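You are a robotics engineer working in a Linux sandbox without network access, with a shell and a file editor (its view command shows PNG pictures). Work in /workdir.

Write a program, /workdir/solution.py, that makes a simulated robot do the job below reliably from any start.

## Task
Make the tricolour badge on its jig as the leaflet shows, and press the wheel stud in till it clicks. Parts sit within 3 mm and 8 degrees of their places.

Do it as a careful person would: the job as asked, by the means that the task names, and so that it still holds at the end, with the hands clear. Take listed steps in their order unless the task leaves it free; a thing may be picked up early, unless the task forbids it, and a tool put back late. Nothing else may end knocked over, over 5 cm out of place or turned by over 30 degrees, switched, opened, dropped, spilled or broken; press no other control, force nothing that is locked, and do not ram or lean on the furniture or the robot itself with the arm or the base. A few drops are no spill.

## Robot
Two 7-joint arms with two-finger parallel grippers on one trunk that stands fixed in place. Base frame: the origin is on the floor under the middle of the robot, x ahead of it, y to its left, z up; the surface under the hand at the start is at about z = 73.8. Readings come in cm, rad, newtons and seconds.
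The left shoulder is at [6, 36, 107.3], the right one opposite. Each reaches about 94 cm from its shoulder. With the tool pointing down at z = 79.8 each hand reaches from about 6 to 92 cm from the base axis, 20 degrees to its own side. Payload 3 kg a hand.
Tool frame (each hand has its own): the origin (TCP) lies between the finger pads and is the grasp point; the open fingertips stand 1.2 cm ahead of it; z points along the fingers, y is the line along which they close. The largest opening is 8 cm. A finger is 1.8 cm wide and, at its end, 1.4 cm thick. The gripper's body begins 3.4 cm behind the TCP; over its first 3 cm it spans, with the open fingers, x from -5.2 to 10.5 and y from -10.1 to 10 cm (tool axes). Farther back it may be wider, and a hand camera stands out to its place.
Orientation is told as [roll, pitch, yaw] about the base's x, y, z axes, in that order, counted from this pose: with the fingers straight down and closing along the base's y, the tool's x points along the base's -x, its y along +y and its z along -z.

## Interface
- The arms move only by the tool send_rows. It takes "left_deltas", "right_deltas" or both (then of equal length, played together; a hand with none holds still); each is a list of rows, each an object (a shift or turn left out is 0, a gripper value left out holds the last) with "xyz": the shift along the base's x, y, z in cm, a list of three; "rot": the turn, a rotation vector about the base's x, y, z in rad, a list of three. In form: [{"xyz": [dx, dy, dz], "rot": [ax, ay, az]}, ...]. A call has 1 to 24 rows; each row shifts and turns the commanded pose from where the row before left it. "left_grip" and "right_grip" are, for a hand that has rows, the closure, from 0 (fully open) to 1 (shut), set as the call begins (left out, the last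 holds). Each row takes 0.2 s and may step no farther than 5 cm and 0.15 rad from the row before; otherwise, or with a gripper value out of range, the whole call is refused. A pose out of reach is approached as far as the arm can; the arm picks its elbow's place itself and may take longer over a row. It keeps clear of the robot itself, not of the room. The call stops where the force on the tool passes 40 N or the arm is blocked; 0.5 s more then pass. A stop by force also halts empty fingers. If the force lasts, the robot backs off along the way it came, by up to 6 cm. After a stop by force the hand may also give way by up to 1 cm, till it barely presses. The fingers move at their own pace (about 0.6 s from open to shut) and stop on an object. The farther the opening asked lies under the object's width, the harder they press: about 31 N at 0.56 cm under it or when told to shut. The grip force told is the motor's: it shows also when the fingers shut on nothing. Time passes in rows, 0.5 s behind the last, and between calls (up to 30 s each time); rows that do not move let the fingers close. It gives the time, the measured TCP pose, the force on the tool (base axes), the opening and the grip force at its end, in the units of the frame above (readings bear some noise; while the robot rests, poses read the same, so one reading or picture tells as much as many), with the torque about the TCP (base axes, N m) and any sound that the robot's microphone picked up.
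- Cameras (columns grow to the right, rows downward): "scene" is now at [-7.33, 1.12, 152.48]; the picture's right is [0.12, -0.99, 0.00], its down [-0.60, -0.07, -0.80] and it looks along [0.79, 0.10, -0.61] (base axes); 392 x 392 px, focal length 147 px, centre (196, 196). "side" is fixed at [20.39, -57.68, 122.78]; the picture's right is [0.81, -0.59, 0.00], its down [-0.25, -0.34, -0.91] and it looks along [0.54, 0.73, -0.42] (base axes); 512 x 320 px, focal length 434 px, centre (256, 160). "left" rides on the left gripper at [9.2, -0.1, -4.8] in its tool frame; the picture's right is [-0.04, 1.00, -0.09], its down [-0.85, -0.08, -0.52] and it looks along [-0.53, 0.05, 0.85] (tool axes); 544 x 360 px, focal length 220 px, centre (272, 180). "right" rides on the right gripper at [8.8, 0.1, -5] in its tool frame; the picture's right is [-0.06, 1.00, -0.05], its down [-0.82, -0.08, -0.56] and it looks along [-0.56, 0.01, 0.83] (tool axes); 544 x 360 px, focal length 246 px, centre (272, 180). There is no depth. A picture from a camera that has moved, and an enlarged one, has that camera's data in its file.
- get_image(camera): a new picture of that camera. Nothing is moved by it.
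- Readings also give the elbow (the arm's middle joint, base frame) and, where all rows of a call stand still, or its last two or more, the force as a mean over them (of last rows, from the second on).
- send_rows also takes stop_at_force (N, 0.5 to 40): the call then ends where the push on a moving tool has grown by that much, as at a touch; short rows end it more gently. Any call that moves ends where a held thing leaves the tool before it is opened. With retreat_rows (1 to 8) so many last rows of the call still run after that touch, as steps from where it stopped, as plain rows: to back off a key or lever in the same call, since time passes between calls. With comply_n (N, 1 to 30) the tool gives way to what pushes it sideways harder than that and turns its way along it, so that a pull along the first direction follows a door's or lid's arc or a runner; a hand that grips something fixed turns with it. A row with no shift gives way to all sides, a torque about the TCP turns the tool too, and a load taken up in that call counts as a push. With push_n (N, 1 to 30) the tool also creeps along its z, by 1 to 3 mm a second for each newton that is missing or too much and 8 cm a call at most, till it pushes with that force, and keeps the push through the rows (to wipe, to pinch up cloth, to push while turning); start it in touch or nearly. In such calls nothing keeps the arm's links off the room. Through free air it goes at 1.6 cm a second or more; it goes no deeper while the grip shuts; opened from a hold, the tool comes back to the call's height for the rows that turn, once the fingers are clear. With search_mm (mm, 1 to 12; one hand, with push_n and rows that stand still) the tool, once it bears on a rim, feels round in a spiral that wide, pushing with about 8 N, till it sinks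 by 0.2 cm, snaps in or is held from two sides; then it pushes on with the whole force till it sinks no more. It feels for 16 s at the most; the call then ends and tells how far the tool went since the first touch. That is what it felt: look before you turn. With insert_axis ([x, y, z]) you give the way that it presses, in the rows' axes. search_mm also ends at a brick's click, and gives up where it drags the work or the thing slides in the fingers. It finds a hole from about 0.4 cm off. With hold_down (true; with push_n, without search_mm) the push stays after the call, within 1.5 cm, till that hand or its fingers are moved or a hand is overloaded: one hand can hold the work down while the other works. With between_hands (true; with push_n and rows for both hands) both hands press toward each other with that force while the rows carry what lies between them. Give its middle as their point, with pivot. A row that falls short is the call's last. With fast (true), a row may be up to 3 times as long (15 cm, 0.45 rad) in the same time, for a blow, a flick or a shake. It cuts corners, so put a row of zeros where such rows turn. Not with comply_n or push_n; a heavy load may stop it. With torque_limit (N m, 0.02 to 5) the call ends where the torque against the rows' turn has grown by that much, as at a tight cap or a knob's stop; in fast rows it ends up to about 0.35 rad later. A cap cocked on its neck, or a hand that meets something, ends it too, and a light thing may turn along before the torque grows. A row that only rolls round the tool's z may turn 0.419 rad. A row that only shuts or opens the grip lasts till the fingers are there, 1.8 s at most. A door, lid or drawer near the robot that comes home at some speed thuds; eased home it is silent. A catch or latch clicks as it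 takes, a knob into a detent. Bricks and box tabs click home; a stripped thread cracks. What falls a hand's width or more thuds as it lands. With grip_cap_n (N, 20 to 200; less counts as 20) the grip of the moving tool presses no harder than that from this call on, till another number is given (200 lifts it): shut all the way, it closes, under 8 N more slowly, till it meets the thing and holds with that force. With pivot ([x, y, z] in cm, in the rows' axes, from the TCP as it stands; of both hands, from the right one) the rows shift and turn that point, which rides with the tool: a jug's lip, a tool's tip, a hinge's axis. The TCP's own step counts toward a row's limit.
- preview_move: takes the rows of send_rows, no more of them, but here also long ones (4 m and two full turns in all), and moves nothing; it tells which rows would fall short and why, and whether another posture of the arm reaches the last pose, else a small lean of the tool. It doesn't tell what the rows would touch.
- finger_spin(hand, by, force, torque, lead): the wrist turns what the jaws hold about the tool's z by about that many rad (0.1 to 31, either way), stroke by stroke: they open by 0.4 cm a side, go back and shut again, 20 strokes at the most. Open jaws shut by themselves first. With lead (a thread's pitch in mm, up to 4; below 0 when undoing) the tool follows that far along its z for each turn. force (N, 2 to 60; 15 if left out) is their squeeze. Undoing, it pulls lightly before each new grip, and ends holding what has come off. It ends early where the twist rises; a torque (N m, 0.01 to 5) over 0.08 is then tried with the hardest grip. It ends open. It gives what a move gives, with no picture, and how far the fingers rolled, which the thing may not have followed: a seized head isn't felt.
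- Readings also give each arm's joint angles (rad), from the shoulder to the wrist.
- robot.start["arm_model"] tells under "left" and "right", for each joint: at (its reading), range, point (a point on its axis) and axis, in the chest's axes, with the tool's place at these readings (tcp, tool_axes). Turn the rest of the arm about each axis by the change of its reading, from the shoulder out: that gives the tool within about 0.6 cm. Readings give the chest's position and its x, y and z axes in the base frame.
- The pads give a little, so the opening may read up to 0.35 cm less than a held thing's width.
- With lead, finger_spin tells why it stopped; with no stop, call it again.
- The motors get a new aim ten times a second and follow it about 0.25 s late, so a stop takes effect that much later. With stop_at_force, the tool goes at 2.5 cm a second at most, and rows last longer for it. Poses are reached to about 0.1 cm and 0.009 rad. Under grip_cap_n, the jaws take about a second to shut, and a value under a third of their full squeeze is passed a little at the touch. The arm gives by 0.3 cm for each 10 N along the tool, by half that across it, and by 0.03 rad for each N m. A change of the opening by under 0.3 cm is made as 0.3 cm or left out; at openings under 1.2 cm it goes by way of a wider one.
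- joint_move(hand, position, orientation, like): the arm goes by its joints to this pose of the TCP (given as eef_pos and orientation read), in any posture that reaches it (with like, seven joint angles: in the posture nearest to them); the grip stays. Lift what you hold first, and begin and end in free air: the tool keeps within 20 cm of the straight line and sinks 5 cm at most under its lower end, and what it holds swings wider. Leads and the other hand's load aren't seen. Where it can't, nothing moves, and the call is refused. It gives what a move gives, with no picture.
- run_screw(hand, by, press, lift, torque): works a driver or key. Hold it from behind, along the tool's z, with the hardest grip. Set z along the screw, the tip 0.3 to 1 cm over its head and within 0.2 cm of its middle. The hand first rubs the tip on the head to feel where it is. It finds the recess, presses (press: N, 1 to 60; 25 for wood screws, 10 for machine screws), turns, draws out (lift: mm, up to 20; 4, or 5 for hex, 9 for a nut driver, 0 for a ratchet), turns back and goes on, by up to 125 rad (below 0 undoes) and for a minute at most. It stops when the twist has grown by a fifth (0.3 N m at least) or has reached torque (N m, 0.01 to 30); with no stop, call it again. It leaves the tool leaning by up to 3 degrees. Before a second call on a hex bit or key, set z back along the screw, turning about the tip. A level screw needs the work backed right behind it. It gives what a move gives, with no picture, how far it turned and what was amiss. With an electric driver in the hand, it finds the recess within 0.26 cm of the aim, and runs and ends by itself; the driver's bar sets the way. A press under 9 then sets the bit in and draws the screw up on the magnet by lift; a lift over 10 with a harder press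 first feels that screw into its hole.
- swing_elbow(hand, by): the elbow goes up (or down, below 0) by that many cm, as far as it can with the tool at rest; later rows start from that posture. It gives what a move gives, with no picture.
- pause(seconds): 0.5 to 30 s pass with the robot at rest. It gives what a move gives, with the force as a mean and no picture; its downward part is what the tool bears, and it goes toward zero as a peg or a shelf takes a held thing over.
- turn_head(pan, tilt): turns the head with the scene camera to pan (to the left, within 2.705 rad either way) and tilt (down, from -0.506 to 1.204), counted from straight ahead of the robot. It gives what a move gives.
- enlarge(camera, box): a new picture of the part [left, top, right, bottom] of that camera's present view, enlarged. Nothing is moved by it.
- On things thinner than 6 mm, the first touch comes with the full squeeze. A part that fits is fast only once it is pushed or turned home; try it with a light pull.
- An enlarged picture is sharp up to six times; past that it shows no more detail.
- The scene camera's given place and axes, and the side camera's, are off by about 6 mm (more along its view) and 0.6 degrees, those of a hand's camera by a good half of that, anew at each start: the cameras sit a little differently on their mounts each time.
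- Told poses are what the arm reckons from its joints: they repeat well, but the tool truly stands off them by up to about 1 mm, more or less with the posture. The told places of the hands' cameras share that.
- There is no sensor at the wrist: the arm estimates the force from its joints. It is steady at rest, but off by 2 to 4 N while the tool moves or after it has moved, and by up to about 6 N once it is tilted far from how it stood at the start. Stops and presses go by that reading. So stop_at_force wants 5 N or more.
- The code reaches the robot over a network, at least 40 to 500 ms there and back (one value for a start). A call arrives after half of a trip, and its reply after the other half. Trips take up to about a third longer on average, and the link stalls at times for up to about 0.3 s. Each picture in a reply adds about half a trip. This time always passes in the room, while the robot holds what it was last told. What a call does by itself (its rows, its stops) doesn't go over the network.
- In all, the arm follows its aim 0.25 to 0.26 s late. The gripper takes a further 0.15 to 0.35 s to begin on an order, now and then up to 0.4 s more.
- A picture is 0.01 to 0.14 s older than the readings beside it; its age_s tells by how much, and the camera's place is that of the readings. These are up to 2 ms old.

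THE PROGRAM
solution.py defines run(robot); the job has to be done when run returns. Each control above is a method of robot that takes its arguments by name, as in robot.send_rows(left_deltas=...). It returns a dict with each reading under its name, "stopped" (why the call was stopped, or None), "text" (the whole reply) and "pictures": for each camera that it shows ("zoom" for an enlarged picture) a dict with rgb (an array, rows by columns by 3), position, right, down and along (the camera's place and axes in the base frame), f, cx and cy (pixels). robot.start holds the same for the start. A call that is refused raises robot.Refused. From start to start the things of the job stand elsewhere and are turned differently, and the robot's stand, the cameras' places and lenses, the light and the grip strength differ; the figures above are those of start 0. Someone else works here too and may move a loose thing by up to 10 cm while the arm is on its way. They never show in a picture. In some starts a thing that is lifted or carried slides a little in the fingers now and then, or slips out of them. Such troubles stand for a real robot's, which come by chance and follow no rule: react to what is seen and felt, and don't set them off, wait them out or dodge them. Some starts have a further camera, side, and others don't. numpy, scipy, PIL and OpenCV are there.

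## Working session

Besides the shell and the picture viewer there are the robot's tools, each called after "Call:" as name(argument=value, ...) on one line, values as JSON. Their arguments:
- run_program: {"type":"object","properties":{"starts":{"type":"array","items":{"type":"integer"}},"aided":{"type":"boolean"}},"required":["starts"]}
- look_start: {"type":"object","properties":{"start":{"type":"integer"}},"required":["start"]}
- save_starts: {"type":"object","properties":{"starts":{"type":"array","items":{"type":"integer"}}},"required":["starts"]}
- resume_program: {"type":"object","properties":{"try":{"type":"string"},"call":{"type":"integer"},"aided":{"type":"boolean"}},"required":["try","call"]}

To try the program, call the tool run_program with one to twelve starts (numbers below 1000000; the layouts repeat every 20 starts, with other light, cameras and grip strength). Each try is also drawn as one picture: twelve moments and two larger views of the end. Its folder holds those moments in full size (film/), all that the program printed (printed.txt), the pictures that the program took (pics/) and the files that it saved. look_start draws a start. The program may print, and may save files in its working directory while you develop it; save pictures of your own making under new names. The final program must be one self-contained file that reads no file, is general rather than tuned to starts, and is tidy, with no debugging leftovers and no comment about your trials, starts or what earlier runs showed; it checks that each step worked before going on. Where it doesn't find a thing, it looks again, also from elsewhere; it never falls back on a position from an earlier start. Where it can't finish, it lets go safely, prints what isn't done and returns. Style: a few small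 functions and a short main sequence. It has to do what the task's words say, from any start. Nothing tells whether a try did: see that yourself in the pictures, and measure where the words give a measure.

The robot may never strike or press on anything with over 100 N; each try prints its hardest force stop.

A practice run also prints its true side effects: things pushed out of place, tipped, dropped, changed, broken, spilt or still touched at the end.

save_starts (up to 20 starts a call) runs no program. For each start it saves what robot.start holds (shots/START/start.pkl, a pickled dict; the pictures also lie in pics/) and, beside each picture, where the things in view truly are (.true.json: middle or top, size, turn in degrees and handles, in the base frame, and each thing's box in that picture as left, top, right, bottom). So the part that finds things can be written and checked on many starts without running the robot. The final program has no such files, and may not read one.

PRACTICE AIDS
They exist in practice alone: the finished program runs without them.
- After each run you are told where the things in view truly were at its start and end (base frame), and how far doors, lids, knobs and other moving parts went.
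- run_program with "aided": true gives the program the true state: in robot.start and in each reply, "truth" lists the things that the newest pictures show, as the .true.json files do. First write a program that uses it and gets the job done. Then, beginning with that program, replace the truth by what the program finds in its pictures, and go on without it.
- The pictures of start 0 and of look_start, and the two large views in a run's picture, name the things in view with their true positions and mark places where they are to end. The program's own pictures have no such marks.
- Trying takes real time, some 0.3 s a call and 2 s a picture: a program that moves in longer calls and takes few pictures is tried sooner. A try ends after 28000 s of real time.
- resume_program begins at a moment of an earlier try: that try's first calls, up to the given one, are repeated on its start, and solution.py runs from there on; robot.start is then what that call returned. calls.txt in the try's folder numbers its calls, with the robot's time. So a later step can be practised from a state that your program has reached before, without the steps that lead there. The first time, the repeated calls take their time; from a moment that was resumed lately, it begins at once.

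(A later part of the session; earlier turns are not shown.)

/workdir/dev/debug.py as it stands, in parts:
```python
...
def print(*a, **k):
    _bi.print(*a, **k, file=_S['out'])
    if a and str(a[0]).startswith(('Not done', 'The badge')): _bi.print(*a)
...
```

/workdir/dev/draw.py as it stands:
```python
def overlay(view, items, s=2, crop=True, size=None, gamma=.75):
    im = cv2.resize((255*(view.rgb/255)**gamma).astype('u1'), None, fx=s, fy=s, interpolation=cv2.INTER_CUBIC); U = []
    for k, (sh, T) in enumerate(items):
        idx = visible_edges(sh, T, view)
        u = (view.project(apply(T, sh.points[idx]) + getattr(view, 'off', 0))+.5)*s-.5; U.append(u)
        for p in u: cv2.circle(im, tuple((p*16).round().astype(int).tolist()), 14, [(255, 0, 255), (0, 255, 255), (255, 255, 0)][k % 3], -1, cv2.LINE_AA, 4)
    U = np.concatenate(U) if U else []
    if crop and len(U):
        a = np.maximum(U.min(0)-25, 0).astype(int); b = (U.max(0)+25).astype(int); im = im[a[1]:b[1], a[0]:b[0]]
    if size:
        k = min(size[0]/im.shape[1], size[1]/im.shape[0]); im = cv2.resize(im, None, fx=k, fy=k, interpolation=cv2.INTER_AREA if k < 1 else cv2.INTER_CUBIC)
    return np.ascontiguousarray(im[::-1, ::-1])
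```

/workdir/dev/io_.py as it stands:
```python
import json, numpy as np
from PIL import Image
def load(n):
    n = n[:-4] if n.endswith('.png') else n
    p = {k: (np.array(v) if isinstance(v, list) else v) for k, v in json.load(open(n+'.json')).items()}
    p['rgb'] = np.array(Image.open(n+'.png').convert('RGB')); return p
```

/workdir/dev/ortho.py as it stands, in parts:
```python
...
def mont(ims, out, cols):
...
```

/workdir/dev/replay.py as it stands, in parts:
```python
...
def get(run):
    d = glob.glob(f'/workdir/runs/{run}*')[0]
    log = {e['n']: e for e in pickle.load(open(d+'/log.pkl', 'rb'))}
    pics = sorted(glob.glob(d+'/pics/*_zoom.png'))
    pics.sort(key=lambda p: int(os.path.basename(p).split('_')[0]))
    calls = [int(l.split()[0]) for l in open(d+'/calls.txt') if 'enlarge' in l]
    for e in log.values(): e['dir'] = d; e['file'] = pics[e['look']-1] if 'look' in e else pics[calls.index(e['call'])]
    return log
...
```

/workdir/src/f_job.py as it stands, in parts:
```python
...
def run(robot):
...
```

```bash
cd /workdir && cat src/e_bench.py
```

```text
# ---------------------------------------------------------------- what stands where


class Bench:
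    """The two arms, and what is known about the things on the table."""

    def __init__(self, robot):
        self.arms = [Arm(robot, name) for name in ("left", "right")]
        self.table = 73.8
        self.jig = Thing("jig", jig_shape(), "walnut", headings(3))
        self.boards = [Thing("rosette board", rosette_board_shape(), "wood", headings(3), level=1.5),
                       Thing("tail board", tail_board_shape(), "wood", headings(3), level=0.9)]
        self.parts = badge_parts(self.jig)
        self.stud = self.parts[-1]
        self.scenery = []
        self.on_jig = {self.jig: np.eye(4)}

    def loose(self, but=None):
        return [(part.shape, part.pose) for part in self.parts
                if part is not but and part.pose is not None and part not in self.on_jig]

    def relief(self, but=None):
        fixtures = [(thing.shape, thing.pose) for thing in (self.jig, *self.boards) if thing.pose is not None]
        return Relief(self.table, self.scenery + fixtures + self.loose(but))

    def seats(self, part):
        seats = [part.support.pose @ seat for seat in part.seats]
        if part.rest is None:
            return seats
        x, y, _ = apply(inverse(seats[0]) @ self.jig.pose, part.rest)
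        return [seats[0] @ turned(z=np.arctan(y / x))]

    def free_seats(self, part):
        taken = [other.pose for other in self.on_jig if other.name == part.name]
        return [seat for seat in self.seats(part) if all(part.apart(seat, frame) > 2 for frame in taken)]

    def nearest_seat(self, part):
        return min(self.free_seats(part), key=lambda seat: part.apart(seat, part.pose))

    def note(self, thing, frame):
        """Keeps a pose that was seen, if any, and tells whether there was one."""
        twins = [part.pose for part in self.parts if part.name == thing.name and part is not thing and part.pose is not None]
        if frame is None or any(thing.apart(frame, twin) < 1 for twin in twins):
            return False
        if thing is self.jig:
            self.table = frame[2, 3] - JIG_HEIGHT
            for part, offset in self.on_jig.items():
                part.pose = frame @ offset
        elif thing in self.on_jig:
            self.on_jig[thing] = inverse(self.jig.pose) @ frame
        elif thing in self.boards:
            frame[2, 3] = self.table
        elif thing is self.stud:
            x, y, _ = (-UP if thing.pose is None or abs(frame[2, 2]) < 0.7 else thing.pose[:3, 0]) @ frame[:3, :3]
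            frame = frame @ turned(z=np.arctan2(y, x))
        thing.pose = frame
        return True

    def join(self, part):
        """From now on the part counts as a piece of the jig. Pleated parts keep some play, so they only cover it."""
        self.on_jig[part] = inverse(self.jig.pose) @ part.pose
        solids, covers = list(self.jig.shape.solids), list(self.jig.shape.covers)
        (covers if part.pleated else solids).extend(apply(self.on_jig[part], solid) for solid in part.shape.solids)
        self.jig.shape = Shape(solids, covers=covers)

    def play(self, part):
        """The shift from the badge's axis to the hole in the part's host."""
        return shifted(*(part.host.pose - part.support.pose)[:2, 3]) if part.host else np.eye(4)


def travel(bench, arm, goal):
    """Takes the hand and its load to the goal, over all that stands between."""
    give_way(bench, arm)
    part = arm.load
    relief, points = bench.relief(part), hand_points(round(arm.gap, 1), 1.0)
    if part:
        load = apply(arm.held, part.shape.points[::5])
        points = np.concatenate([points, load + unit(load - load.mean(0)) * [1, 1, 0]])
    start = arm.tool
    needed = max(p[2, 3] - relief.clearance(p, points) for p in arm.path(start, goal, 0.7, 0.06))
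    top = max(needed + (1.2 if part else 3.0), min(start[2, 3], goal[2, 3]))
    corners = [raised(end, top - end[2, 3]) for end in (start, goal) if top > end[2, 3] + 0.2]
    arm.move(*corners, goal, shift=2.5 if part else 4.0)


def give_way(bench, busy=None):
    """Parks every arm but the busy one."""
    for arm in bench.arms:
        if arm is not busy and distance(arm.tool, arm.home) > 3:
            arm.park(bench.table + 16)


def handier(bench, goal):
    return min(bench.arms, key=lambda arm: min(arm.strain(goal), 9) + distance(arm.tool, goal) / 30)


def look_out(bench, focus, yaw=0.0):
    """A wide view of a place on the table, and the arm that takes it."""
    place = pose((*focus[:2], bench.table), (0, 0, yaw))
    goal = place @ shifted(-9, 0, 26) @ DOWN
    arm = min(bench.arms, key=lambda arm: distance(arm.home, goal))
    give_way(bench, arm)
    arm.move(raised(arm.tool, max(bench.table + 16 - arm.tool[2, 3], 0)), goal, shift=4.5)
    return arm, arm.look(apply(place, level(arc(24, np.arange(8) * 45 * DEG), 0)), 0, bench.scenery)


def measure(bench, arm, thing, guess, radius):
    """Looks closely for a thing within that radius of a guess."""
    view = arm.look(apply(guess, thing.shape.vertices), radius)
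    return follow(thing.shape, guess, thing.attitudes, view, radius, thing.slack)


def spot(bench, arm, wide, thing, least):
    """Looks closely at the patches of a wide view that are at least that much like the thing."""
    rivals = bench.parts + bench.boards if thing in bench.boards else bench.parts
    others = [(other.shape, other.pose) for other in rivals if other is not thing and other.pose is not None]
    for guess in itertools.islice(propose(thing, wide, others, bench.table, least), 3):
        if bench.note(thing, measure(bench, arm, thing, guess, 1.8)):
            return True
    return False


def find(bench, thing):
    """Looks for a thing where it was, then from more and more places."""
    centre = np.array([66.0, 1.0]) if bench.jig.pose is None else bench.jig.middle()[:2]
    places = [centre + step for step in ((0, 0), (0, 20), (0, -20), (-16, 0), (-8, 36), (-8, -36))]
    if thing.pose is not None:
        places.insert(0, thing.middle()[:2])
    for yaw, focus in itertools.product((0, 0.6), places):
        arm, wide = look_out(bench, focus, -yaw * np.sign(focus[1]))
        near = focus is places[0] and thing.pose is not None
        if near and bench.note(thing, measure(bench, arm, thing, thing.pose, 3)) or spot(bench, arm, wide, thing, 0.2):
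            return
    raise Setback(f"the {thing.name} is nowhere to be seen")


def leaflet_behind_jig(bench):
    """The leaning leaflet as an obstacle, found by its white foot behind the jig."""
    foot = Thing("leaflet", Shape([box(0, 2, -21, 21, 0, 1)]), "white", headings(2, -22, 23), level=0.3)
    slabs = [box(0.53 * z - 0.2, 19.3, -21.5, 21.5, z, z + 0.5) for z in np.arange(0, 26.5, 0.5)]
    _, wide = look_out(bench, bench.jig.pose[:2, 3] + [3, 0])
    near = [guess for guess in propose(foot, wide, [], bench.table, 0.2) if 5 < (guess - bench.jig.pose)[0, 3] < 26]
    return [(Shape(slabs, 9), raised(guess, 0.2)) for guess in near[:1]]


def trays_in(wide, bench):
    """Large blue patches as obstacles."""
    places, rgb, sight = from_above(wide, [], bench.table)
    patches = cv2.findContours((likeness(rgb, "teal") * sight > 0.5).astype(np.uint8), cv2.RETR_EXTERNAL, cv2.CHAIN_APPROX_SIMPLE)[0]
    hulls = [cv2.convexHull(patch)[:, 0] for patch in patches if cv2.contourArea(patch) * MAP_CELL ** 2 > 50]
    return [(Shape([prism(places[hull[:, 1], hull[:, 0], :2], 0, 7.5)], 9), shifted(z=bench.table)) for hull in hulls]


def survey(bench):
    """Calibrates the cameras, then finds the jig and what lies on either side of it."""
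    for arm in bench.arms:
        arm.calibrate()
    find(bench, bench.jig)
    bench.scenery += leaflet_behind_jig(bench)
    for side in (-19, 19):
        arm, wide = look_out(bench, bench.jig.middle() + [0, side, 0])
        bench.scenery += trays_in(wide, bench)
        beyond = Shape([box(-30, 40, *sorted((0.2 * side, -4 * side)), -2, -1.9)], 9)
        wide.blockers.append((beyond, pose(bench.jig.middle())))
        for thing in bench.boards + bench.parts:
            if thing.pose is None:
                spot(bench, arm, wide, thing, 0.33)
```

```bash
cd /workdir && cat src/f_job.py; cat dev/debug.py dev/drop.py dev/replay.py
```

```text
# ---------------------------------------------------------------- planning

SPARE = 1.0  # by how much the fingers are opened wider than a part
ENTRY = 0.85  # how far above its goal a part touches nothing yet
Plan = namedtuple("Plan", "cost arm grip goal")


def crowding(relief, part, start, grip):
    """How tight it is round the fingers at a grip; infinite if the hand would meet something."""
    tool = raised(start @ grip.frame, np.clip(-relief.clearance(start, part.shape.vertices), 0, 0.25))
    tight = [relief.clearance(tool, hand_points(grip.width + SPARE, margin)) < 0 for margin in (0.1, 0.4, 0.8)]
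    return np.inf if tight[0] else 2.0 * tight[1] + 0.5 * tight[2]


def plans(bench, relief, part, start, goals, grips, count):
    """The easiest ways, that many at most, to take a part from its start to one of the goals."""
    picks = [(grip.cost + arm.strain(start @ grip.frame) + 0.6 * part.times_tried(start @ grip.frame), arm, grip)
             for grip in grips for arm in bench.arms]
    found = []
    for cost, arm, grip in sorted(picks, key=cost_of):
        if cost >= (found[-1].cost if len(found) == count else np.inf):
            break
        cost += crowding(relief, part, start, grip)
        yaw, places = arm.coordinates(start @ grip.frame)[5], [goal @ grip.frame for goal in goals if cost < np.inf]
        costs = [cost + arm.strain(place) + 0.2 * abs(arm.coordinates(place)[5] - yaw) + 0.6 * part.times_tried(place) for place in places]
        for k in np.argsort(costs):
            if costs[k] < np.inf and relief.clearance(places[k], hand_points(grip.width + 0.3)) > -0.03:
                found = sorted(found + [Plan(costs[k], arm, grip, goals[k])], key=cost_of)[:count]
                break
    return found


def cost_of(option):
    return option[0]


def seating_plans(bench, relief, part, start, count):
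    goals = [seat @ part.release for seat in bench.free_seats(part)]
    return plans(bench, relief, part, start, goals, [grip for grip in part.grips if grip.fine], count)


def detour_plans(bench, relief, part):
    """Ways to lay the part down where it can be taken afresh and brought to its seat."""
    onward = [(plan.cost, rest) for rest in rest_poses(bench, part) for plan in seating_plans(bench, relief, part, rest, 1)]
    rests = [rest for _, rest in sorted(onward, key=cost_of)]
    for goals in (rests[:4], rests[4:]):
        yield from plans(bench, relief, part, part.pose, goals, part.grips, 10)


def first_reachable(bench, part, options):
    for plan in options:
        give_way(bench, plan.arm)
        pick, place = part.pose @ plan.grip.frame, plan.goal @ plan.grip.frame
        if plan.arm.reaches(raised(pick, 7), pick, raised(place, 5), place):
            part.tried += [pick, place]
            return plan
    return None


def rest_poses(bench, part):
    """Ways to lay a part on a free spot in front of the jig."""
    relief, ground = bench.relief(part), lattice(0.5, (-7, 7), (-7, 7), (0, 0.1))
    spots = [pose((bench.jig.middle()[0] - x, y, bench.table)) for x in (20, 24) for y in (0, -8, 8, -16, 16, -24, 24)]
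    spot = max(spots, key=lambda spot: min(relief.clearance(spot, ground), -0.1))
    lying = part.attitudes[0] @ pose(-part.shape.middle)
    lying = raised(lying, 0.1 - apply(lying, part.shape.vertices)[:, 2].min())
    return [spot @ turn @ lying for turn in headings(30)]


# ---------------------------------------------------------------- handling


def pick(bench, part, plan):
    """Looks at the part from close by and grips it, if the plan still suits how it lies."""
    arm, grip, planned = plan.arm, plan.grip, part.pose
    travel(bench, arm, raised(planned @ grip.frame, 5))
    arm.set_gap(grip.width + SPARE)
    if not bench.note(part, measure(bench, arm, part, planned, 1.0)):
        raise Setback("it isn't where it was")
    tool = part.pose @ grip.frame
    if distance(planned, part.pose) > 1 or arm.strain(tool) + crowding(bench.relief(part), part, part.pose, grip) == np.inf:
        return False
    way_out = unit(UP - tool[2, 1] * tool[:3, 1])
    arm.move(pose(3 * way_out) @ tool, shift=1.5)
    if not arm.feel(tool, 0.4) and distance(arm.tool, tool) > 0.3:
        raise Setback("the fingers met something")
    arm.set_gap(0)
    if abs(arm.gap - grip.width) > 0.45:
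        raise Setback("the fingers didn't get it")
    arm.load, arm.held = part, inverse(arm.tool) @ part.pose
    arm.move(pose(1.5 * way_out) @ arm.tool, shift=0.6)
    return True


def look_at_jig(bench, arm, part):
    hub = apply(bench.jig.pose, box(-5.5, 4.5, -4.5, 4.5, 0, 2).reshape(-1, 3))
    return arm.look(np.r_[hub, apply(part.pose, part.shape.vertices)], 0.5)


def check_jig(bench, arm, view, part):
    """Measures the jig behind the part, and the part's host. A camera that looks nearly level goes by the host alone."""
    jig, host = bench.jig, part.host
    view.blockers.append((part.shape, part.pose))
    hole = host and follow(host.shape, host.pose, host.outlines, view, 0.6, NEARLY_LEVEL, lying=False)
    if hole is not None and view.camera[2, 2] > -0.4:
        seen = pose((hole - host.pose)[:3, 3]) @ jig.pose
    else:
        seen = follow(jig.shape, jig.pose, jig.attitudes, view, 1.0, NEARLY_LEVEL, lying=False)
    if seen is None:
        whole = arm.look(apply(jig.pose, jig.shape.vertices), 1, [(part.shape, part.pose)])
        seen = follow(jig.shape, jig.pose, jig.attitudes, whole, 1.0, NEARLY_LEVEL, lying=False)
    if not bench.note(jig, seen):
        raise Setback("the jig isn't where it was")
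    if host:
        bench.note(host, hole)


def check_hold(bench, arm):
    """Measures how the load sits in the fingers and, in the same picture, where the jig is."""
    part = arm.load
    part.pose = arm.tool @ arm.held
    view = look_at_jig(bench, arm, part)
    swung = [arm.tool @ turned(y=a * DEG) @ arm.held @ turn for a in range(-40, 41, 4) for turn in headings(4, -8, 9)]
    if not bench.note(part, follow(part.shape, part.pose, [pose(-frame[:3, 3]) @ frame for frame in swung], view, 1.0, lying=False)):
        raise Setback("it doesn't show in the fingers")
    arm.held = inverse(arm.tool) @ part.pose
    if view.eye[2] > bench.seats(part)[0][2, 3] + 4:
        check_jig(bench, arm, view, part)


def line_up(bench, arm, goal):
    """Brings the load above its goal, which is given in the jig's frame. Returns the tool's pose for that goal."""
    def tool_at(height):
        return arm.carrying_to(raised(bench.play(arm.load) @ bench.jig.pose @ goal, height))

    for _ in range(5):
        arm.move(raised(arm.tool, max(tool_at(ENTRY)[2, 3] - arm.tool[2, 3], 0)), tool_at(ENTRY + 1.2), tool_at(ENTRY + 0.3), shift=1.0)
        check_hold(bench, arm)
        if arm.load.apart(arm.load.pose, tool_at(ENTRY + 0.3) @ arm.held) < 0.3:
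            return tool_at(0)
    raise Setback("it keeps shifting")


def insert(bench, arm, release):
    """Lowers the load onto its pin or into its hole, trying a little beside it if it stays on the rim.

    Once it is in its host, it draws that to the badge's axis.
    """
    part, tool = arm.load, arm.carrying_to(raised(release, arm.load.onward))
    travel(bench, arm, raised(tool, max(2.5, 5.5 + bench.seats(part)[0][2, 3] - (tool @ arm.mount)[2, 3])))
    goal = inverse(bench.jig.pose) @ raised(release, part.onward)
    check_hold(bench, arm)
    for offset in 0.12 * np.array([(0, 0), (-1, 0), (1, 0), (0, 1), (0, -1), (-2, 0), (2, 0)]):
        tool = line_up(bench, arm, pose(offset @ unit((goal @ inverse(arm.held))[:3, :2].T * [1, 1, 0])) @ goal)
        arm.creep(tool, ENTRY)
        check_hold(bench, arm)
        if apply(part.pose - bench.jig.pose @ goal, part.anchor)[2] < 0.24:
            if part.host:
                arm.creep(raised(inverse(bench.play(part)) @ tool, -part.onward), part.onward)
            return
    raise Setback("it doesn't go in")


def lay_down(bench, arm, goal):
    travel(bench, arm, raised(arm.carrying_to(goal), 2))
    arm.feel(arm.carrying_to(goal), 0.2)


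def let_go(arm):
    if arm.load:
        arm.load.pose, arm.load = arm.tool @ arm.held, None
    arm.set_gap(arm.gap + 0.6)
    arm.move(raised(arm.tool, 1.2), raised(arm.tool, 5), shift=0.8)


def on_seat(bench, part):
    """Looks whether the part lies on a seat; the stud may still stand proud of it by its catch."""
    if distance(part.pose, bench.nearest_seat(part)) > 2:
        return False
    viewpoint = bench.jig.pose @ shifted(-4, 0, 8.5) @ DOWN
    arm = handier(bench, viewpoint)
    travel(bench, arm, viewpoint)
    view = look_at_jig(bench, arm, part)
    if not bench.note(part, follow(part.shape, bench.nearest_seat(part), part.attitudes, view, 1.0)):
        raise Setback("it isn't where it was put")
    check_jig(bench, arm, view, part)
    seat = bench.nearest_seat(part)
    miss, ray = apply(part.pose - seat, part.anchor), unit(apply(seat, part.anchor) - view.eye)
    aside, turn = miss - ray * miss[2] / ray[2], step_between(seat, part.pose)[3:]
    swing = np.linalg.norm(apply(part.pose - seat, part.shape.middle) - miss)
    if part is bench.stud:
        return np.hypot(*miss[:2]) < 0.5 and miss[2] < 0.37 and max(abs(turn)) < 8 * DEG
    if max(np.linalg.norm(aside), abs(miss[2]), swing) > 0.27 or max(abs(turn)) > 7 * DEG:
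        return False
    has_play = any(other.host is part for other in bench.parts)
    part.pose = pose(aside * has_play) @ seat @ pose(part.anchor, turn * UP) @ pose(np.negative(part.anchor))
    return True


def move_part(bench, part):
    """Takes a part to its seat, or else to a spot from which that can be done."""
    relief = bench.relief(part)
    direct = first_reachable(bench, part, seating_plans(bench, relief, part, part.pose, 10))
    plan = direct or first_reachable(bench, part, detour_plans(bench, relief, part))
    if not plan:
        raise Setback("no hand can get at it")
    if pick(bench, part, plan):
        (insert if direct else lay_down)(bench, plan.arm, plan.goal)
        let_go(plan.arm)


def free_hands(bench):
    """Lays down what is still held, and takes the hands off the work."""
    for arm in bench.arms:
        if arm.load:
            arm.set_gap(0)
        if arm.load and arm.gap > 0.2:
            rests = rest_poses(bench, arm.load)
            lay_down(bench, arm, min(rests, key=lambda rest: np.linalg.norm(step_between(arm.tool, arm.carrying_to(rest))[3:])))
        if arm.load or arm.tool[2, 3] < bench.table + 12:
            let_go(arm)


def press(bench):
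    """Presses the stud with the shut fingertips, harder and harder. Tells whether it clicked."""
    relief = bench.relief(bench.stud)
    tools = [pose(apply(bench.stud.pose, (0, 0, 0.8))) @ turn @ DOWN @ turned(y=lean * DEG) @ shifted(z=-1.2)
             for lean in LEANS[:3] for turn in headings(30)]
    arm, tool = min(itertools.product(bench.arms, tools), key=lambda option: option[0].strain(option[1])
                    + 100 * option[1][2, 2] + 100 * (relief.clearance(option[1], hand_points(0)) < 0.5))
    travel(bench, arm, raised(tool, 3))
    arm.set_gap(0)
    arm.move(raised(tool, 0.3), shift=1.0)
    free, heard = arm.push, ""
    for _ in range(20):
        clicked = "snap" in heard or "click" in heard
        if clicked or arm.push - free > 32:
            break
        arm.move(raised(arm.tool, -0.2), shift=0.1)
        heard = arm.reading["text"].partition("heard")[2]
    arm.move(raised(arm.tool, 4), shift=0.6)
    return clicked


def install(bench, part):
    """Gets the part onto its seat, and the stud home as well, looking afresh after each setback."""
    lost = part.pose is None
    for _ in range(16):
        try:
            if lost:
                free_hands(bench)
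                find(bench, bench.jig)
                find(bench, part)
                lost = False
            if not on_seat(bench, part):
                move_part(bench, part)
            elif part is not bench.stud or press(bench):
                return
        except Setback as setback:
            print(f"{part.name}: {setback}; trying again")
            lost = True
    raise Setback(f"the {part.name} isn't in its place")


def run(robot):
    bench = Bench(robot)
    try:
        survey(bench)
        for part in bench.parts:
            install(bench, part)
            bench.join(part)
        print("The badge is made and its stud has clicked in.")
    except Setback as setback:
        print(f"Not done: {setback}.")
    free_hands(bench)
    give_way(bench)


# ---- development hooks
import pickle as _pk, time as _tm, traceback as _tb, sys as _sys
np.set_printoptions(suppress=True, linewidth=200, precision=2)
_S = dict(n=0, log=[], t0=_tm.time(), scores=[], truth={})
import builtins as _bi
def print(*a, **k):
    _bi.print(*a, **k, file=_S['out'])
    if a and str(a[0]).startswith(('Not done', 'The badge')): _bi.print(*a)
def _p(T):
    return f"{T[:3,3]} tilt {np.arccos(np.clip(abs(T[2,2]),0,1))/DEG:.1f}{'' if T[2,2]>0 else 'v'} yaw {np.arctan2(T[1,0],T[0,0])/DEG:.1f}"
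def _wrap(name, after=None, before=None, owner=None):
    f = getattr(owner, name) if owner else globals()[name]
    def g(*a, **k):
        if before: before(*a, **k)
        r = f(*a, **k)
        if after: after(r, *a, **k)
        return r
    setattr(owner, name, g) if owner else globals().__setitem__(name, g)
_wrap('best_pose', lambda r, *a, **k: _S['scores'].append(r))
def _follow(r, shape, guess, attitudes, view, *a, **k):
    _S['n'] += 1; fits = _S['scores']; T = max(fits, key=score_of)[0] if r is None else r; b = _S['bench']
    name = next((t.name for t in [b.jig, *b.boards, *b.parts] if t.shape is shape), '?')
    who = [f.name for f in _tb.extract_stack() if f.name not in ('g', '_follow', 'measure')][-2:]
    print(f"  #{_S['n']:03d} {'/'.join(who)} {name}: {np.array([f[1] for f in fits])} {'NONE ' if r is None else ''}{_p(T)} d {step_between(guess, T)[:3]}")
    try: cv2.imwrite(f"o{_S['n']:03d}.jpg", overlay(view, [(shape, T)], s=1.5, crop=False)[..., ::-1])
    except Exception as e: print('overlay', e)
    _S['log'].append(dict(n=_S['n'], name=name, who=who, guess=guess, T=T, cam=view.camera, call=_S.get('pic'), look=_S.get('look'), arm=_S.get('arm'), scores=[f[1] for f in fits], args=a, tool=view.blockers[0][1], gap=_S.get('gap'),
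                          extra=[(next((t.name for t in b.parts if t.shape is s), '?'), f) for s, f in view.blockers[1:]], on_jig=[(p.name, o) for p, o in b.on_jig.items()]))
_wrap('follow', _follow, lambda *a, **k: _S['scores'].clear())
def _send(r, arm, rows, **k):
    d = arm.reading; h = arm.name
    snd = [l for l in d['text'].split('\n') if any(w in l.lower() for w in ('sound', 'click', 'thud', 'heard'))]
    if r or k or snd: print(f"     [{_S['calls']}] t={d['time']} {h} {len(rows)} rows {k} -> {np.array(d[h+'_eef_pos'])} F {d[h+'_ft_force']} gap {arm.gap} {'STOP '+r[:110] if r else ''} {snd or ''}")
_wrap('send', _send, owner=Arm)
_wrap('look', lambda r, arm, *a, **k: _S.update(gap=arm.gap, pic=_S['calls'], look=_S.get('look', 0)+1, arm=arm.name), owner=Arm)
_wrap('feel', lambda r, arm, goal, *a, **k: print('     feel error', step_between(goal, arm.tool)*[1,1,1,57,57,57]), owner=Arm)
_wrap('calibrate', lambda r, arm, *a: print('calibrated', arm.name, round(_S['scores'][-1][1], 2), arm.correction[:3, 3]), owner=Arm)
_wrap('__init__', lambda r, b, *a: _S.update(bench=b), owner=Bench)
def _plan(r, bench, part, goals, *a):
    if r: print(f"PLAN [{_S['calls']}] {part.name} {r.arm.name} cost {r.cost:.2f} grip {r.grip.frame[:3,3]} w {r.grip.width} c {r.grip.cost:.2f} pick {r.arm.coordinates(part.pose @ r.grip.frame)} place {r.arm.coordinates(r.goal @ r.grip.frame)} real {_tm.time()-_S['t0']:.0f}")
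    else: print('PLAN none', part.name)
_wrap('first_reachable', _plan)
def _seat(r, bench, part):
    seat = min(bench.seats(part), key=lambda s: part.apart(s, part.pose))
    if distance(seat, part.pose) < 3: print(f"SEAT {part.name} {r} {apply(inverse(seat) @ part.pose, part.anchor) - part.anchor} {step_between(seat, part.pose)[3:]/DEG}")
_wrap('on_seat', _seat)
def _chk(r, bench, arm, view, part):
    seat = bench.nearest_seat(part); print(f"     rel {apply(inverse(bench.jig.pose) @ part.pose - inverse(bench.jig.pose) @ seat, part.anchor)} {step_between(seat, part.pose)[3:]/DEG} {(part.host.pose - part.support.pose)[:3, 3] if part.host else ''}")
_wrap('check_jig', _chk)
_wrap('press', lambda r, *a: print('PRESS', r))
_wrap('leaflet_behind_jig', lambda r, *a: print('leaflet', [_p(f) for s, f in r]))
class _Robot:
    def __init__(s, r): s._r = r; _S['calls'] = 0
    def __getattr__(s, n):
        f = getattr(s._r, n)
        if n in ('start', 'Refused'): return f
        def g(**k):
            _S['calls'] += 1; r = f(**k)
            if n == 'joint_move': print('     joint_move', r['time'], r[k['hand']+'_joint angles'], r['stopped'])
            if n == 'preview_move' and 'fall short' in r['text']: print('     preview', r['text'][:200])
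            return r
        return g
_run = run
def run(robot):
    robot = _Robot(robot); _S['out'] = open('log.txt', 'w', buffering=1)
    try: _run(robot)
    except Exception: _tb.print_exc(file=_S['out']); raise
    finally: _pk.dump(_S['log'], open('log.pkl', 'wb'))
    b = _S['bench']; print('real', round(_tm.time()-_S['t0']), 'cpu', round(_tm.process_time()))
    if b.jig.pose is not None:
        h = b.relief().heights; cv2.imwrite('relief.png', np.clip((h - b.table)*45, 0, 255).astype('u1').T[::-1, ::-1])


# ---- recovery drill: the hand lets each part fall once on its way
_travel = travel; _dropped = set()
def travel(bench, arm, goal):
    part = arm.load
    rng = _S.setdefault('rng', np.random.default_rng(int(bench.table * 1e6) % 99991))
    if not part or part in _dropped: return _travel(bench, arm, goal)
    _dropped.add(part); move = arm.move
    def partial(*goals, shift):
        rows = arm.rows(goals, shift, 0.14)[:24]; k = rng.integers(1, max(len(rows) - 1, 2))
        arm.send(rows[:k]); arm.send(rows[k:k + 2], **{arm.name + '_grip': float(np.clip(1 - (arm.gap + 1) / 8, 0, 1))})
    arm.move = partial
    try: _travel(bench, arm, goal)
    finally: del arm.move
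    raise Setback('DRILL')
import os; os.environ['OPENBLAS_NUM_THREADS']='1'
import sys, pickle, glob
sys.path.insert(0, '/workdir/dev')
from io_ import load
from ortho import mont
for _f in sorted(glob.glob('/workdir/src/*.py')): exec(open(_f).read())
exec(open('/workdir/dev/draw.py').read())
np.set_printoptions(suppress=True, linewidth=200, precision=2)
JIG = Thing("jig", jig_shape(), "walnut", headings(3)); PARTS = {p.name: p for p in badge_parts(JIG)}
def get(run):
    d = glob.glob(f'/workdir/runs/{run}*')[0]
    log = {e['n']: e for e in pickle.load(open(d+'/log.pkl', 'rb'))}
    pics = sorted(glob.glob(d+'/pics/*_zoom.png'))
    pics.sort(key=lambda p: int(os.path.basename(p).split('_')[0]))
    calls = [int(l.split()[0]) for l in open(d+'/calls.txt') if 'enlarge' in l]
    for e in log.values(): e['dir'] = d; e['file'] = pics[e['look']-1] if 'look' in e else pics[calls.index(e['call'])]
    return log
def shape_of(e, name=None):
    name = name or e['name']
    if name == 'jig':
        J = e['on_jig'][1:]
        return Shape(jig_shape().solids + [apply(o, s) for n, o in J for s in PARTS[n].shape.solids[PARTS[n].pleated:]], covers=[apply(o, PARTS[n].shape.solids[0]) for n, o in J if PARTS[n].pleated])
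    return {'tail board': tail_board_shape, 'rosette board': rosette_board_shape}[name]() if 'board' in name else PARTS[name].shape
def view_of(e):
    pic = load(e['file'])
    v = View(pic, inverse(camera_pose(pic)) @ e['cam'], [(fingers_shape(e['gap']), e['tool'])] + [(shape_of(e, n), f) for n, f in e['extra'] if n != '?'])
    assert distance(camera_pose(pic), e['cam']) < 2.5
    return v
```

```bash
cd /workdir && ls runs | tail -20; grep -n "small" runs/014_start26/log.txt | cut -c1-200 | head -30; sed -n '/#105/,/#112/p' runs/014_start26/log.txt | cut -c1-220; cat dev/mont.py dev/brief.py
```

```text
010_start22
010_start24
011_start22
011_start24
012_start20
012_start21
012_start23
012_start25
013_start25
013_start26
013_start27
013_start28
013_start29
013_start30
014_start26
014_start28
014_start29
014_start30
014_start31
014_start32
15:  #010 survey/spot small rosette: [0.68] [ 65.67 -26.07  76.25] tilt 13.7 yaw 3.3 d [-0.08 -0.07 -0.26]
295:PLAN [252] small rosette right cost 0.33 grip [0.   0.   1.35] w 3.7 c 0.30 pick [ 65.97 -25.98  77.56  -0.07   0.23   0.33] place [73.88 -5.74 81.51  0.   -0.    0.28] real 554
297:  #099 move_part/pick small rosette: [0.69] [ 65.66 -26.1   76.11] tilt 13.6 yaw 3.4 d [-0.01 -0.03 -0.14]
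301:  #100 insert/check_hold small rosette: [0.51] [73.95 -5.69 82.58] tilt 0.5 yaw 1.1 d [ 0.05  0.04 -0.15]
305:  #103 line_up/check_hold small rosette: [0.47 0.47] [73.89 -5.78 81.29] tilt 0.6 yaw 1.1 d [-0.02 -0.04 -0.03]
317:  #106 insert/check_hold small rosette: [0.5] [73.83 -5.76 80.23] tilt 0.5 yaw 1.1 d [0.02 0.01 0.06]
326:  #109 install/on_seat small rosette: [0.29 0.31] NONE [73.29 -4.65 79.43] tilt 18.5 yaw 7.6 d [-0.64  1.12 -0.6 ]
327:small rosette: it isn't where it was put; trying again
329:  #111 install/find small rosette: [0.27 0.33] NONE [71.86 -5.42 80.89] tilt 22.5 yaw 9.0 d [-2.19  0.32  0.68]
330:  #112 find/spot small rosette: [0.11 0.17] NONE [78.24 -7.41 76.8 ] tilt 24.8 yaw 5.1 d [-2.26  1.09  0.35]
332:  #113 find/spot small rosette: [0.08 0.11] NONE [70.12 40.64 77.07] tilt 32.2 yaw -6.1 d [ 1.62 -1.36  0.61]
333:  #114 find/spot small rosette: [0.09 0.22] NONE [ 80.21 -11.41  73.7 ] tilt 38.4 yaw 11.2 d [ 0.21  0.34 -2.76]
334:  #115 find/spot small rosette: [0.09 0.12] NONE [71.61 43.07 74.72] tilt 27.7 yaw 6.0 d [ 0.86 -0.18 -1.74]
335:  #116 find/spot small rosette: [0.03 0.07] NONE [67.98 43.77 74.39] tilt 34.3 yaw -0.3 d [ 0.98  0.02 -2.06]
336:  #117 find/spot small rosette: [0.06 0.16] NONE [74.84 53.96 75.54] tilt 37.5 yaw -1.0 d [ 2.09  1.21 -0.92]
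337:  #118 find/spot small rosette: [0.05 0.09] NONE [67.42 48.06 74.04] tilt 37.1 yaw -2.2 d [ 0.17 -0.94 -2.41]
338:  #119 install/find small rosette: [0.28 0.32] NONE [72.05 -6.07 80.79] tilt 29.6 yaw 7.5 d [-2.   -0.33  0.58]
339:  #120 find/spot small rosette: [0.03 0.06] NONE [68.21 43.85 74.28] tilt 35.6 yaw 5.9 d [ 0.71 -0.15 -2.17]
340:  #121 find/spot small rosette: [0.07 0.13] NONE [74.47 50.62 75.66] tilt 44.7 yaw 9.7 d [ 2.22 -0.63 -0.79]
341:  #122 find/spot small rosette: [0.04 0.07] NONE [66.09 47.95 77.17] tilt 22.1 yaw -1.7 d [-1.16 -1.3   0.71]
342:small rosette: the small rosette is nowhere to be seen; trying again
344:  #124 install/find small rosette: [0.24 0.33] NONE [72.49 -4.84 80.46] tilt 28.2 yaw 3.8 d [-1.56  0.89  0.25]
345:  #125 find/spot small rosette: [0.12 0.2 ] NONE [78.78 -6.57 73.82] tilt 31.4 yaw 7.9 d [-0.47  1.43 -2.59]
346:  #126 find/spot small rosette: [0.11 0.16] NONE [78.66 -8.23 76.21] tilt 29.9 yaw -3.5 d [-1.84  0.02 -0.2 ]
347:  #127 find/spot small rosette: [0.07 0.12] NONE [70.98 42.01 75.75] tilt 31.4 yaw 4.4 d [ 2.23 -0.24 -0.65]
348:  #128 find/spot small rosette: [0.08 0.13] NONE [ 80.35 -11.69  74.58] tilt 32.5 yaw 17.1 d [ 0.1   0.31 -1.82]
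349:  #129 find/spot small rosette: [0.04 0.1 ] NONE [71.11 43.27 76.51] tilt 32.8 yaw -4.0 d [-0.14 -1.98  0.1 ]
350:  #130 find/spot small rosette: [0.04 0.08] NONE [68.05 43.77 74.3 ] tilt 35.2 yaw -3.3 d [ 0.8   0.02 -2.1 ]
351:  #131 find/spot small rosette: [0.07 0.15] NONE [75.07 54.06 75.36] tilt 37.1 yaw -1.0 d [ 2.07  1.31 -1.05]
352:  #132 find/spot small rosette: [0.04 0.08] NONE [67.53 48.11 73.9 ] tilt 34.4 yaw 1.3 d [ 0.28 -0.89 -2.51]
  #105 check_hold/check_jig jig: [0.43 0.43] [73.93 -5.76 77.96] tilt 0.3 yaw -16.9 d [-0.02 -0.02  0.  ]
     rel [-0.03 -0.    1.24] [-0.33 -0.51 -0.05] [-0.04  0.02  1.45]
     [264] t=516.6 right 3 rows {'stop_at_force': 8} -> [73.86 -5.7  82.35] F [-0.6, 0.2, -1.7] gap 3.67  
     feel error [ 0.05  0.02 -0.06  0.11  0.03 -0.05]
     [265] t=517.9 right 2 rows {'stop_at_force': 8} -> [73.74 -5.68 82.15] F [-0.2, 0.9, -2.1] gap 3.67  
     feel error [-0.07  0.04  0.03  0.11  0.03 -0.05]
     [266] t=519.4 right 3 rows {'stop_at_force': 8} -> [73.84 -5.77 81.77] F [1.0, 0.0, -0.8] gap 3.67  
     feel error [ 0.03 -0.05 -0.07  0.11  0.03 -0.17]
     [267] t=520.7 right 2 rows {'stop_at_force': 8} -> [73.74 -5.74 81.59] F [1.8, 0.6, -1.1] gap 3.67  
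     feel error [-0.07 -0.02  0.03  0.11  0.03 -0.05]
  #106 insert/check_hold small rosette: [0.5] [73.83 -5.76 80.23] tilt 0.5 yaw 1.1 d [0.02 0.01 0.06]
  #107 check_hold/check_jig large rosette: [0.56] [73.81 -5.78 79.38] tilt 0.1 yaw -3.4 d [-0.07 -0.04 -0.03]
  #108 check_hold/check_jig jig: [0.43 0.45] [73.93 -5.76 77.94] tilt 0.3 yaw -16.9 d [ 0.    0.   -0.02]
     rel [-0.09 -0.01  0.19] [ 0.17 -0.08 -0.04] [-0.12 -0.02  1.44]
     [269] t=527.0 right 2 rows {'stop_at_force': 8} -> [73.95 -5.7  81.57] F [0.7, -0.1, -1.0] gap 3.67  
     feel error [ 0.02  0.    0.01 -0.38  0.07 -0.05]
     [270] t=528.1 right 1 rows {'stop_at_force': 8} -> [73.96 -5.72 81.57] F [0.6, -0.4, -0.6] gap 3.67  
     feel error [ 0.03 -0.02  0.01  0.11  0.04  0.29]
     [271] t=529.4 right 1 rows {'grip_cap_n': 20, 'right_grip': 0.46625000000000005} -> [73.95 -5.71 81.57] F [0.9, -0.3, -0.6] gap 4.28  
  #109 install/on_seat small rosette: [0.29 0.31] NONE [73.29 -4.65 79.43] tilt 18.5 yaw 7.6 d [-0.64  1.12 -0.6 ]
small rosette: it isn't where it was put; trying again
  #110 install/find jig: [0.58] [74.   -5.75 78.03] tilt 0.1 yaw -17.0 d [0.08 0.01 0.09]
  #111 install/find small rosette: [0.27 0.33] NONE [71.86 -5.42 80.89] tilt 22.5 yaw 9.0 d [-2.19  0.32  0.68]
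  #112 find/spot small rosette: [0.11 0.17] NONE [78.24 -7.41 76.8 ] tilt 24.8 yaw 5.1 d [-2.26  1.09  0.35]
import sys
from PIL import Image
# usage: mont.py out cols scale rot files...
out, cols, sc, rot = sys.argv[1], int(sys.argv[2]), float(sys.argv[3]), int(sys.argv[4])
ims = [Image.open(f).convert('RGB') for f in sys.argv[5:]]
ims = [i.rotate(rot).resize((int(i.width*sc), int(i.height*sc)), Image.LANCZOS) for i in ims]
w = max(i.width for i in ims); h = max(i.height for i in ims)
M = Image.new('RGB', (w*cols, h*((len(ims)+cols-1)//cols)))
for k, i in enumerate(ims): M.paste(i, (k % cols*w, k//cols*h))
M.save(out)
import sys, re, glob
# one line per step
for d in sorted(glob.glob(f'/workdir/runs/{sys.argv[1]}*')):
    print('==', d.split('/')[-1]); out = []; line = ''; js = hs = ''
    for l in open((glob.glob(d+'/log.txt') or [d+'/printed.txt'])[0]):
        l = re.sub(' +', ' ', l.strip()).replace('[ ', '[')
        m = re.match(r'#(\d+) (\S+) ([a-z ?]+): \[([^]]*)\] (NONE)?', l)
        if l.startswith('PLAN'):
            out.append(line); p = re.match(r'PLAN (\[\d+\] .*?) cost (\S+)', l); line = f'{p[1]} c{p[2]}' if p else l
        elif m:
            s = max(map(float, m[4].split())); last = m[2]
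            if m[5]: line += f' #{int(m[1])}NONE({m[3]} {s})' if 'survey' not in m[2] or s > .33 else ''
            elif 'check_jig' in m[2]: js = f'{s}{hs}' if m[3] == 'jig' else f'h{s}'; hs = '' if m[3] == 'jig' else js
            else:
                who = m[2]
                if 'pick' in who or 'find' in who or s < .45: line += f' #{int(m[1])}:{s}'
        elif l.startswith('rel'):
            v = [float(x) for x in re.findall(r'-?\d+\.\d*', l)]
            if v[2] < .75 or 'stud' in line and v[2] < 3 or 'on_seat' in who: line += f" {'S' if 'on_seat' in who else 'i'}({v[0]:.2f},{v[1]:.2f},{v[2]:.2f}|{(v[3]**2+v[4]**2)**.5:.0f},{v[5]:.0f}|j{js})".replace('0.', '.')
        elif l.startswith('SEAT'): line += ' OK' if 'True' in l else ' NOTSEATED'
        elif l.startswith('feel error'): pass
        elif 'STOP' in l or 'sound' in l or 'click' in l or 'thud' in l or 'heard' in l:
            if l[0] == '[': line += ' ' + l.split()[0] + (re.search(r'F [^]]*]', l)[0] if 'heard' in l else '') + ('stop' if 'as was asked' in l else re.sub(r'.*hand\): ', '', l)[:50] if 'STOP' in l else '') + (l[l.rfind("['"):] if "']" in l else '')
            else: out.append(line); line = l
        elif 'trying again' in l: line += ' !! ' + l[:-14].split(': ')[-1][:50]
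        elif l.startswith(('Not done', 'The badge', 'real', 'Traceback', 'File')) or 'Error' in l: out.append(line); line = l
        elif l.startswith('PRESS'): line += ' ' + l
        elif l.startswith('joint_move'): line += ' jm'
        elif l.startswith('preview'): line += ' pv'
        elif l.startswith('calibrated'): line += ' cal' + l.split()[2]
    out.append(line)
    if len(sys.argv) > 2: out = [o for o in out if re.search(sys.argv[2] if sys.argv[2] != '-' else r'NONE|NOTSEAT|!!|i\(.*i\(|real|Error|stop|j\.3|PRESS F', o)]
    seen = {}
    for o in out:
        k = re.sub(r'[-\d.]+', '', o); seen[k] = seen.get(k, 0) + 1
        if seen[k] == 1 or '!!' not in o and 'none' not in o: print(o[:330])
    rep = [n for k, n in seen.items() if n > 1 and '!!' in k]
    if rep: print('repeats', rep)
```

```bash
cd /workdir && python - <<'E'
exec(open('dev/replay.py').read())
L=get('014_start26')
import subprocess
fs=[L[n]['file'] for n in (106,109,111,119)]
subprocess.run(['python','dev/mont.py','/tmp/m.png','2','1.3','0',*fs])
E
sed -n 268,278p runs/014_start26/calls.txt | cut -c1-300
```

```text
268 521.1 s enlarge
269 527.0 s send_rows
270 528.1 s send_rows
271 529.4 s send_rows
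272 531.9 s send_rows
273 533.9 s send_rows
274 534.3 s enlarge
275 537.7 s send_rows
276 538.1 s enlarge
277 538.7 s enlarge
278 541.0 s send_rows
```

View /tmp/m.png

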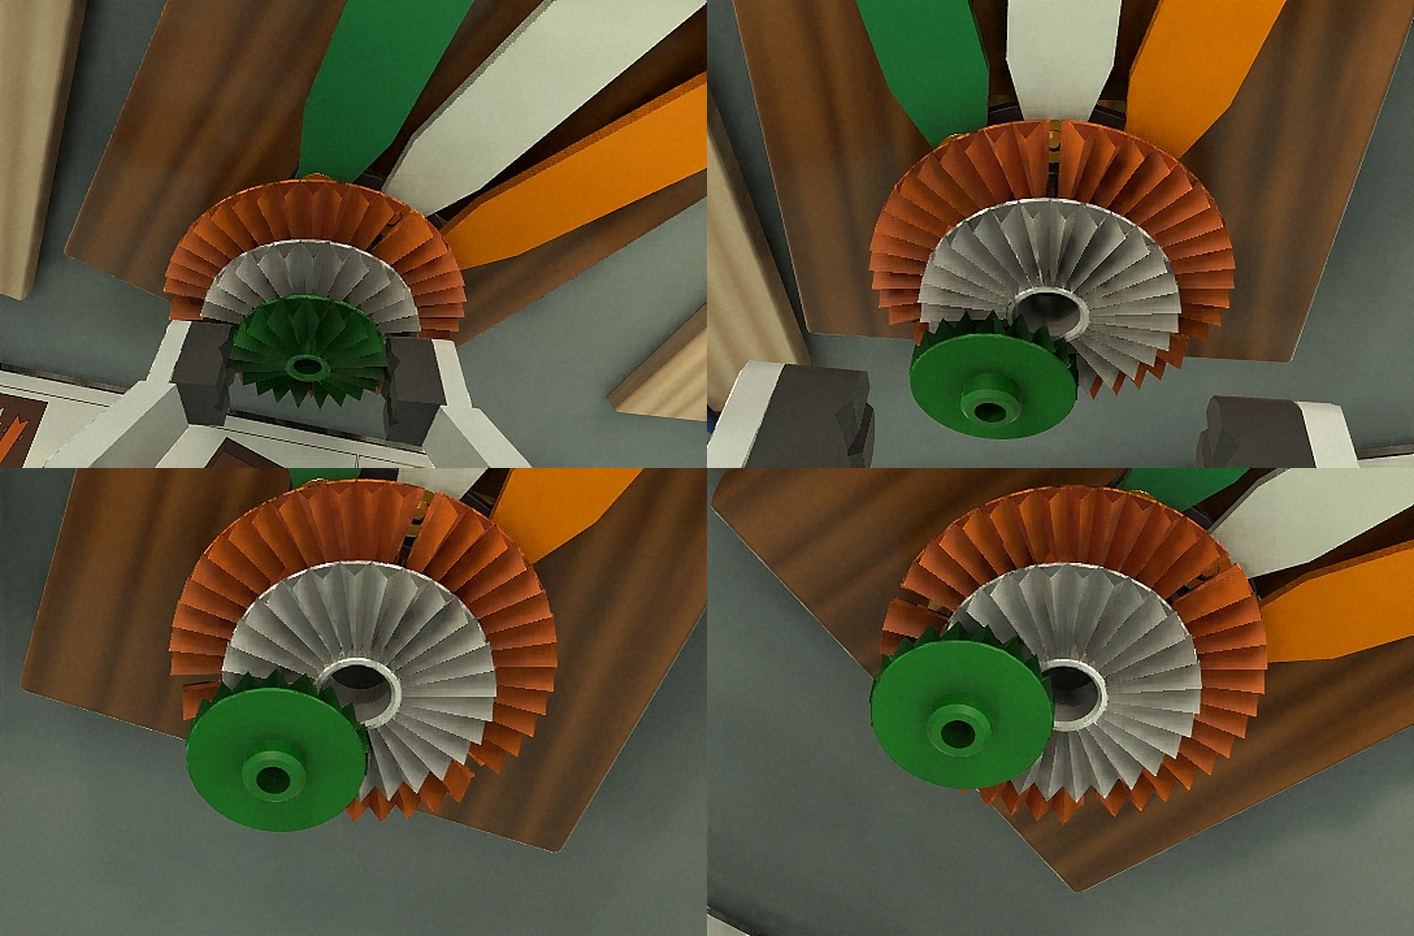

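```bash
cd /workdir && ls runs/014_start26/pics | sed 's/^[0-9]*_//' | sort | uniq -c; ls runs/014_start26/film; ls runs/014_start26 | grep -v jpg; cat runs/014_start26/printed.txt | cut -c1-300 | head
```

```text
      1 left.json
      1 left.png
      1 right.json
      1 right.png
      1 scene.json
      1 scene.png
      1 side.json
      1 side.png
    467 zoom.json
    467 zoom.png
00_0s.png
01_50s.png
02_105s.png
03_174s.png
04_281s.png
05_447s.png
06_685s.png
07_853s.png
08_1054s.png
09_1301s.png
10_1606s.png
11_1923s.png
calls.txt
film
film.png
log.pkl
log.txt
pics
printed.txt
relief.png
solution.py
Not done: the small rosette isn't in its place.
```

```bash
cd /workdir && cat > solution.py <<'E'
import numpy as np
def run(robot):
    def shot():
        robot.enlarge(camera='right', box=[190,130,370,250])
    shot()
    for dz in (0.3,0.3,0.6,1,2):
        r = robot.send_rows(right_deltas=[{"xyz":[0,0,dz]}]); print(r['right_eef_pos'], r['right_finger_gap'], r['right_ft_force'], r['stopped']); shot()
E
```

```text
(no output)
```

Call:
resume_program(try="014_start26", call=271)

```text
start 26: the program ran to its end; ended at 539 s after 11 calls; force stops 0; side effects: none; picture: runs/015_start26/film.png
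truly, at the start (base frame, cm): badge back middle [74.8, 22.0, 76.5], turned 77.0 degrees; badge tail middle [63.6, 16.1, 76.5], turned -78.0 degrees; badge tail middle [65.1, 11.6, 76.5], turned 85.0 degrees; badge tail middle [62.3, 21.3, 76.5], turned 105.0 degrees; pleated fan middle [64.1, -17.5, 76.7], turned -102.0 degrees; pleated fan middle [70.7, -18.9, 76.7], turned -137.0 degrees; pleated fan middle [77.4, -20.2, 76.7], turned -102.0 degrees; large rosette middle [76.7, -34.0, 76.0], turned -167.0 degrees; small rosette middle [65.7, -26.0, 76.2], turned 165.0 degrees; wheel stud middle [82.2, -20.2, 75.7], turned 37.0 degrees; rosette board middle [69.9, -23.6, 76.4], turned -102.0 degrees; tail board middle [67.9, 17.0, 75.4], turned -78.0 degrees; badge jig middle [69.0, -4.1, 76.7], turned -107.0 degrees; flag middle [74.5, 50.4, 76.4], its own corners [[72.2, 42.7, 75.0], [68.5, 52.1, 74.6], [68.5, 58.6, 74.6], [84.3, 47.8, 74.7]], 36% lying open; white t-shirt middle [79.3, -58.7, 78.4], its own corners (two of the hem, then the upper outer ends) [[78.8, -52.5, 75.1], [79.7, -58.8, 75.1], [70.2, -63.3, 75.0], [86.7, -53.3, 75.0]], the middle of its top edge [79.6, -67.8, 75.3], 19% lying open; laundry tray middle [78.7, -58.7, 77.3], turned -86.0 degrees
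truly, at the end (base frame, cm): badge back middle [73.3, -5.5, 78.3], turned -106.0 degrees; badge tail middle [67.6, -0.6, 78.4], turned -121.0 degrees; badge tail middle [66.2, -3.3, 78.4], turned -108.0 degrees; badge tail middle [65.8, -6.4, 78.4], turned -93.0 degrees; pleated fan middle [72.1, -7.3, 79.1], turned 134.0 degrees; pleated fan middle [73.3, -3.3, 79.1], turned 13.0 degrees; pleated fan middle [76.3, -6.3, 79.1], turned -106.0 degrees; large rosette middle [74.0, -5.7, 79.5], turned -169.0 degrees; small rosette middle [75.4, -7.2, 80.7], turned -98.0 degrees; wheel stud middle [82.2, -20.2, 75.7], turned 95.0 degrees; badge jig middle [69.0, -4.1, 76.7], turned -107.0 degrees; rosette board middle [69.9, -23.6, 76.4], turned -102.0 degrees; badge leaflet middle [98.8, -4.2, 87.8], turned -88.0 degrees; tail board middle [67.9, 17.0, 75.4], turned -78.0 degrees; flag middle [74.5, 50.4, 76.4], its own corners [[72.2, 42.7, 75.0], [68.5, 52.1, 74.6], [68.5, 58.6, 74.6], [84.3, 47.8, 74.7]], 36% lying open
[73.94, -5.7, 81.83] 4.28 [0.3, -0.8, -1.3] None
[73.95, -5.72, 82.18] 4.28 [-0.2, 0.0, -1.1] None
[73.92, -5.73, 82.77] 4.28 [-1.2, -0.4, -2.2] None
[73.9, -5.74, 83.74] 4.28 [-1.1, 0.7, -1.2] None
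[73.89, -5.75, 85.73] 4.28 [2.3, 0.2, -2.2] None
```

```bash
cd /workdir && python dev/mont.py /tmp/m.png 3 0.9 0 runs/015_start26/pics/*zoom.png; ls runs/015_start26/pics/ | tail -20
```

```text
316_zoom.json
316_zoom.png
318_zoom.json
318_zoom.png
320_zoom.json
320_zoom.png
322_zoom.json
322_zoom.png
324_zoom.json
324_zoom.png
326_zoom.json
326_zoom.png
```

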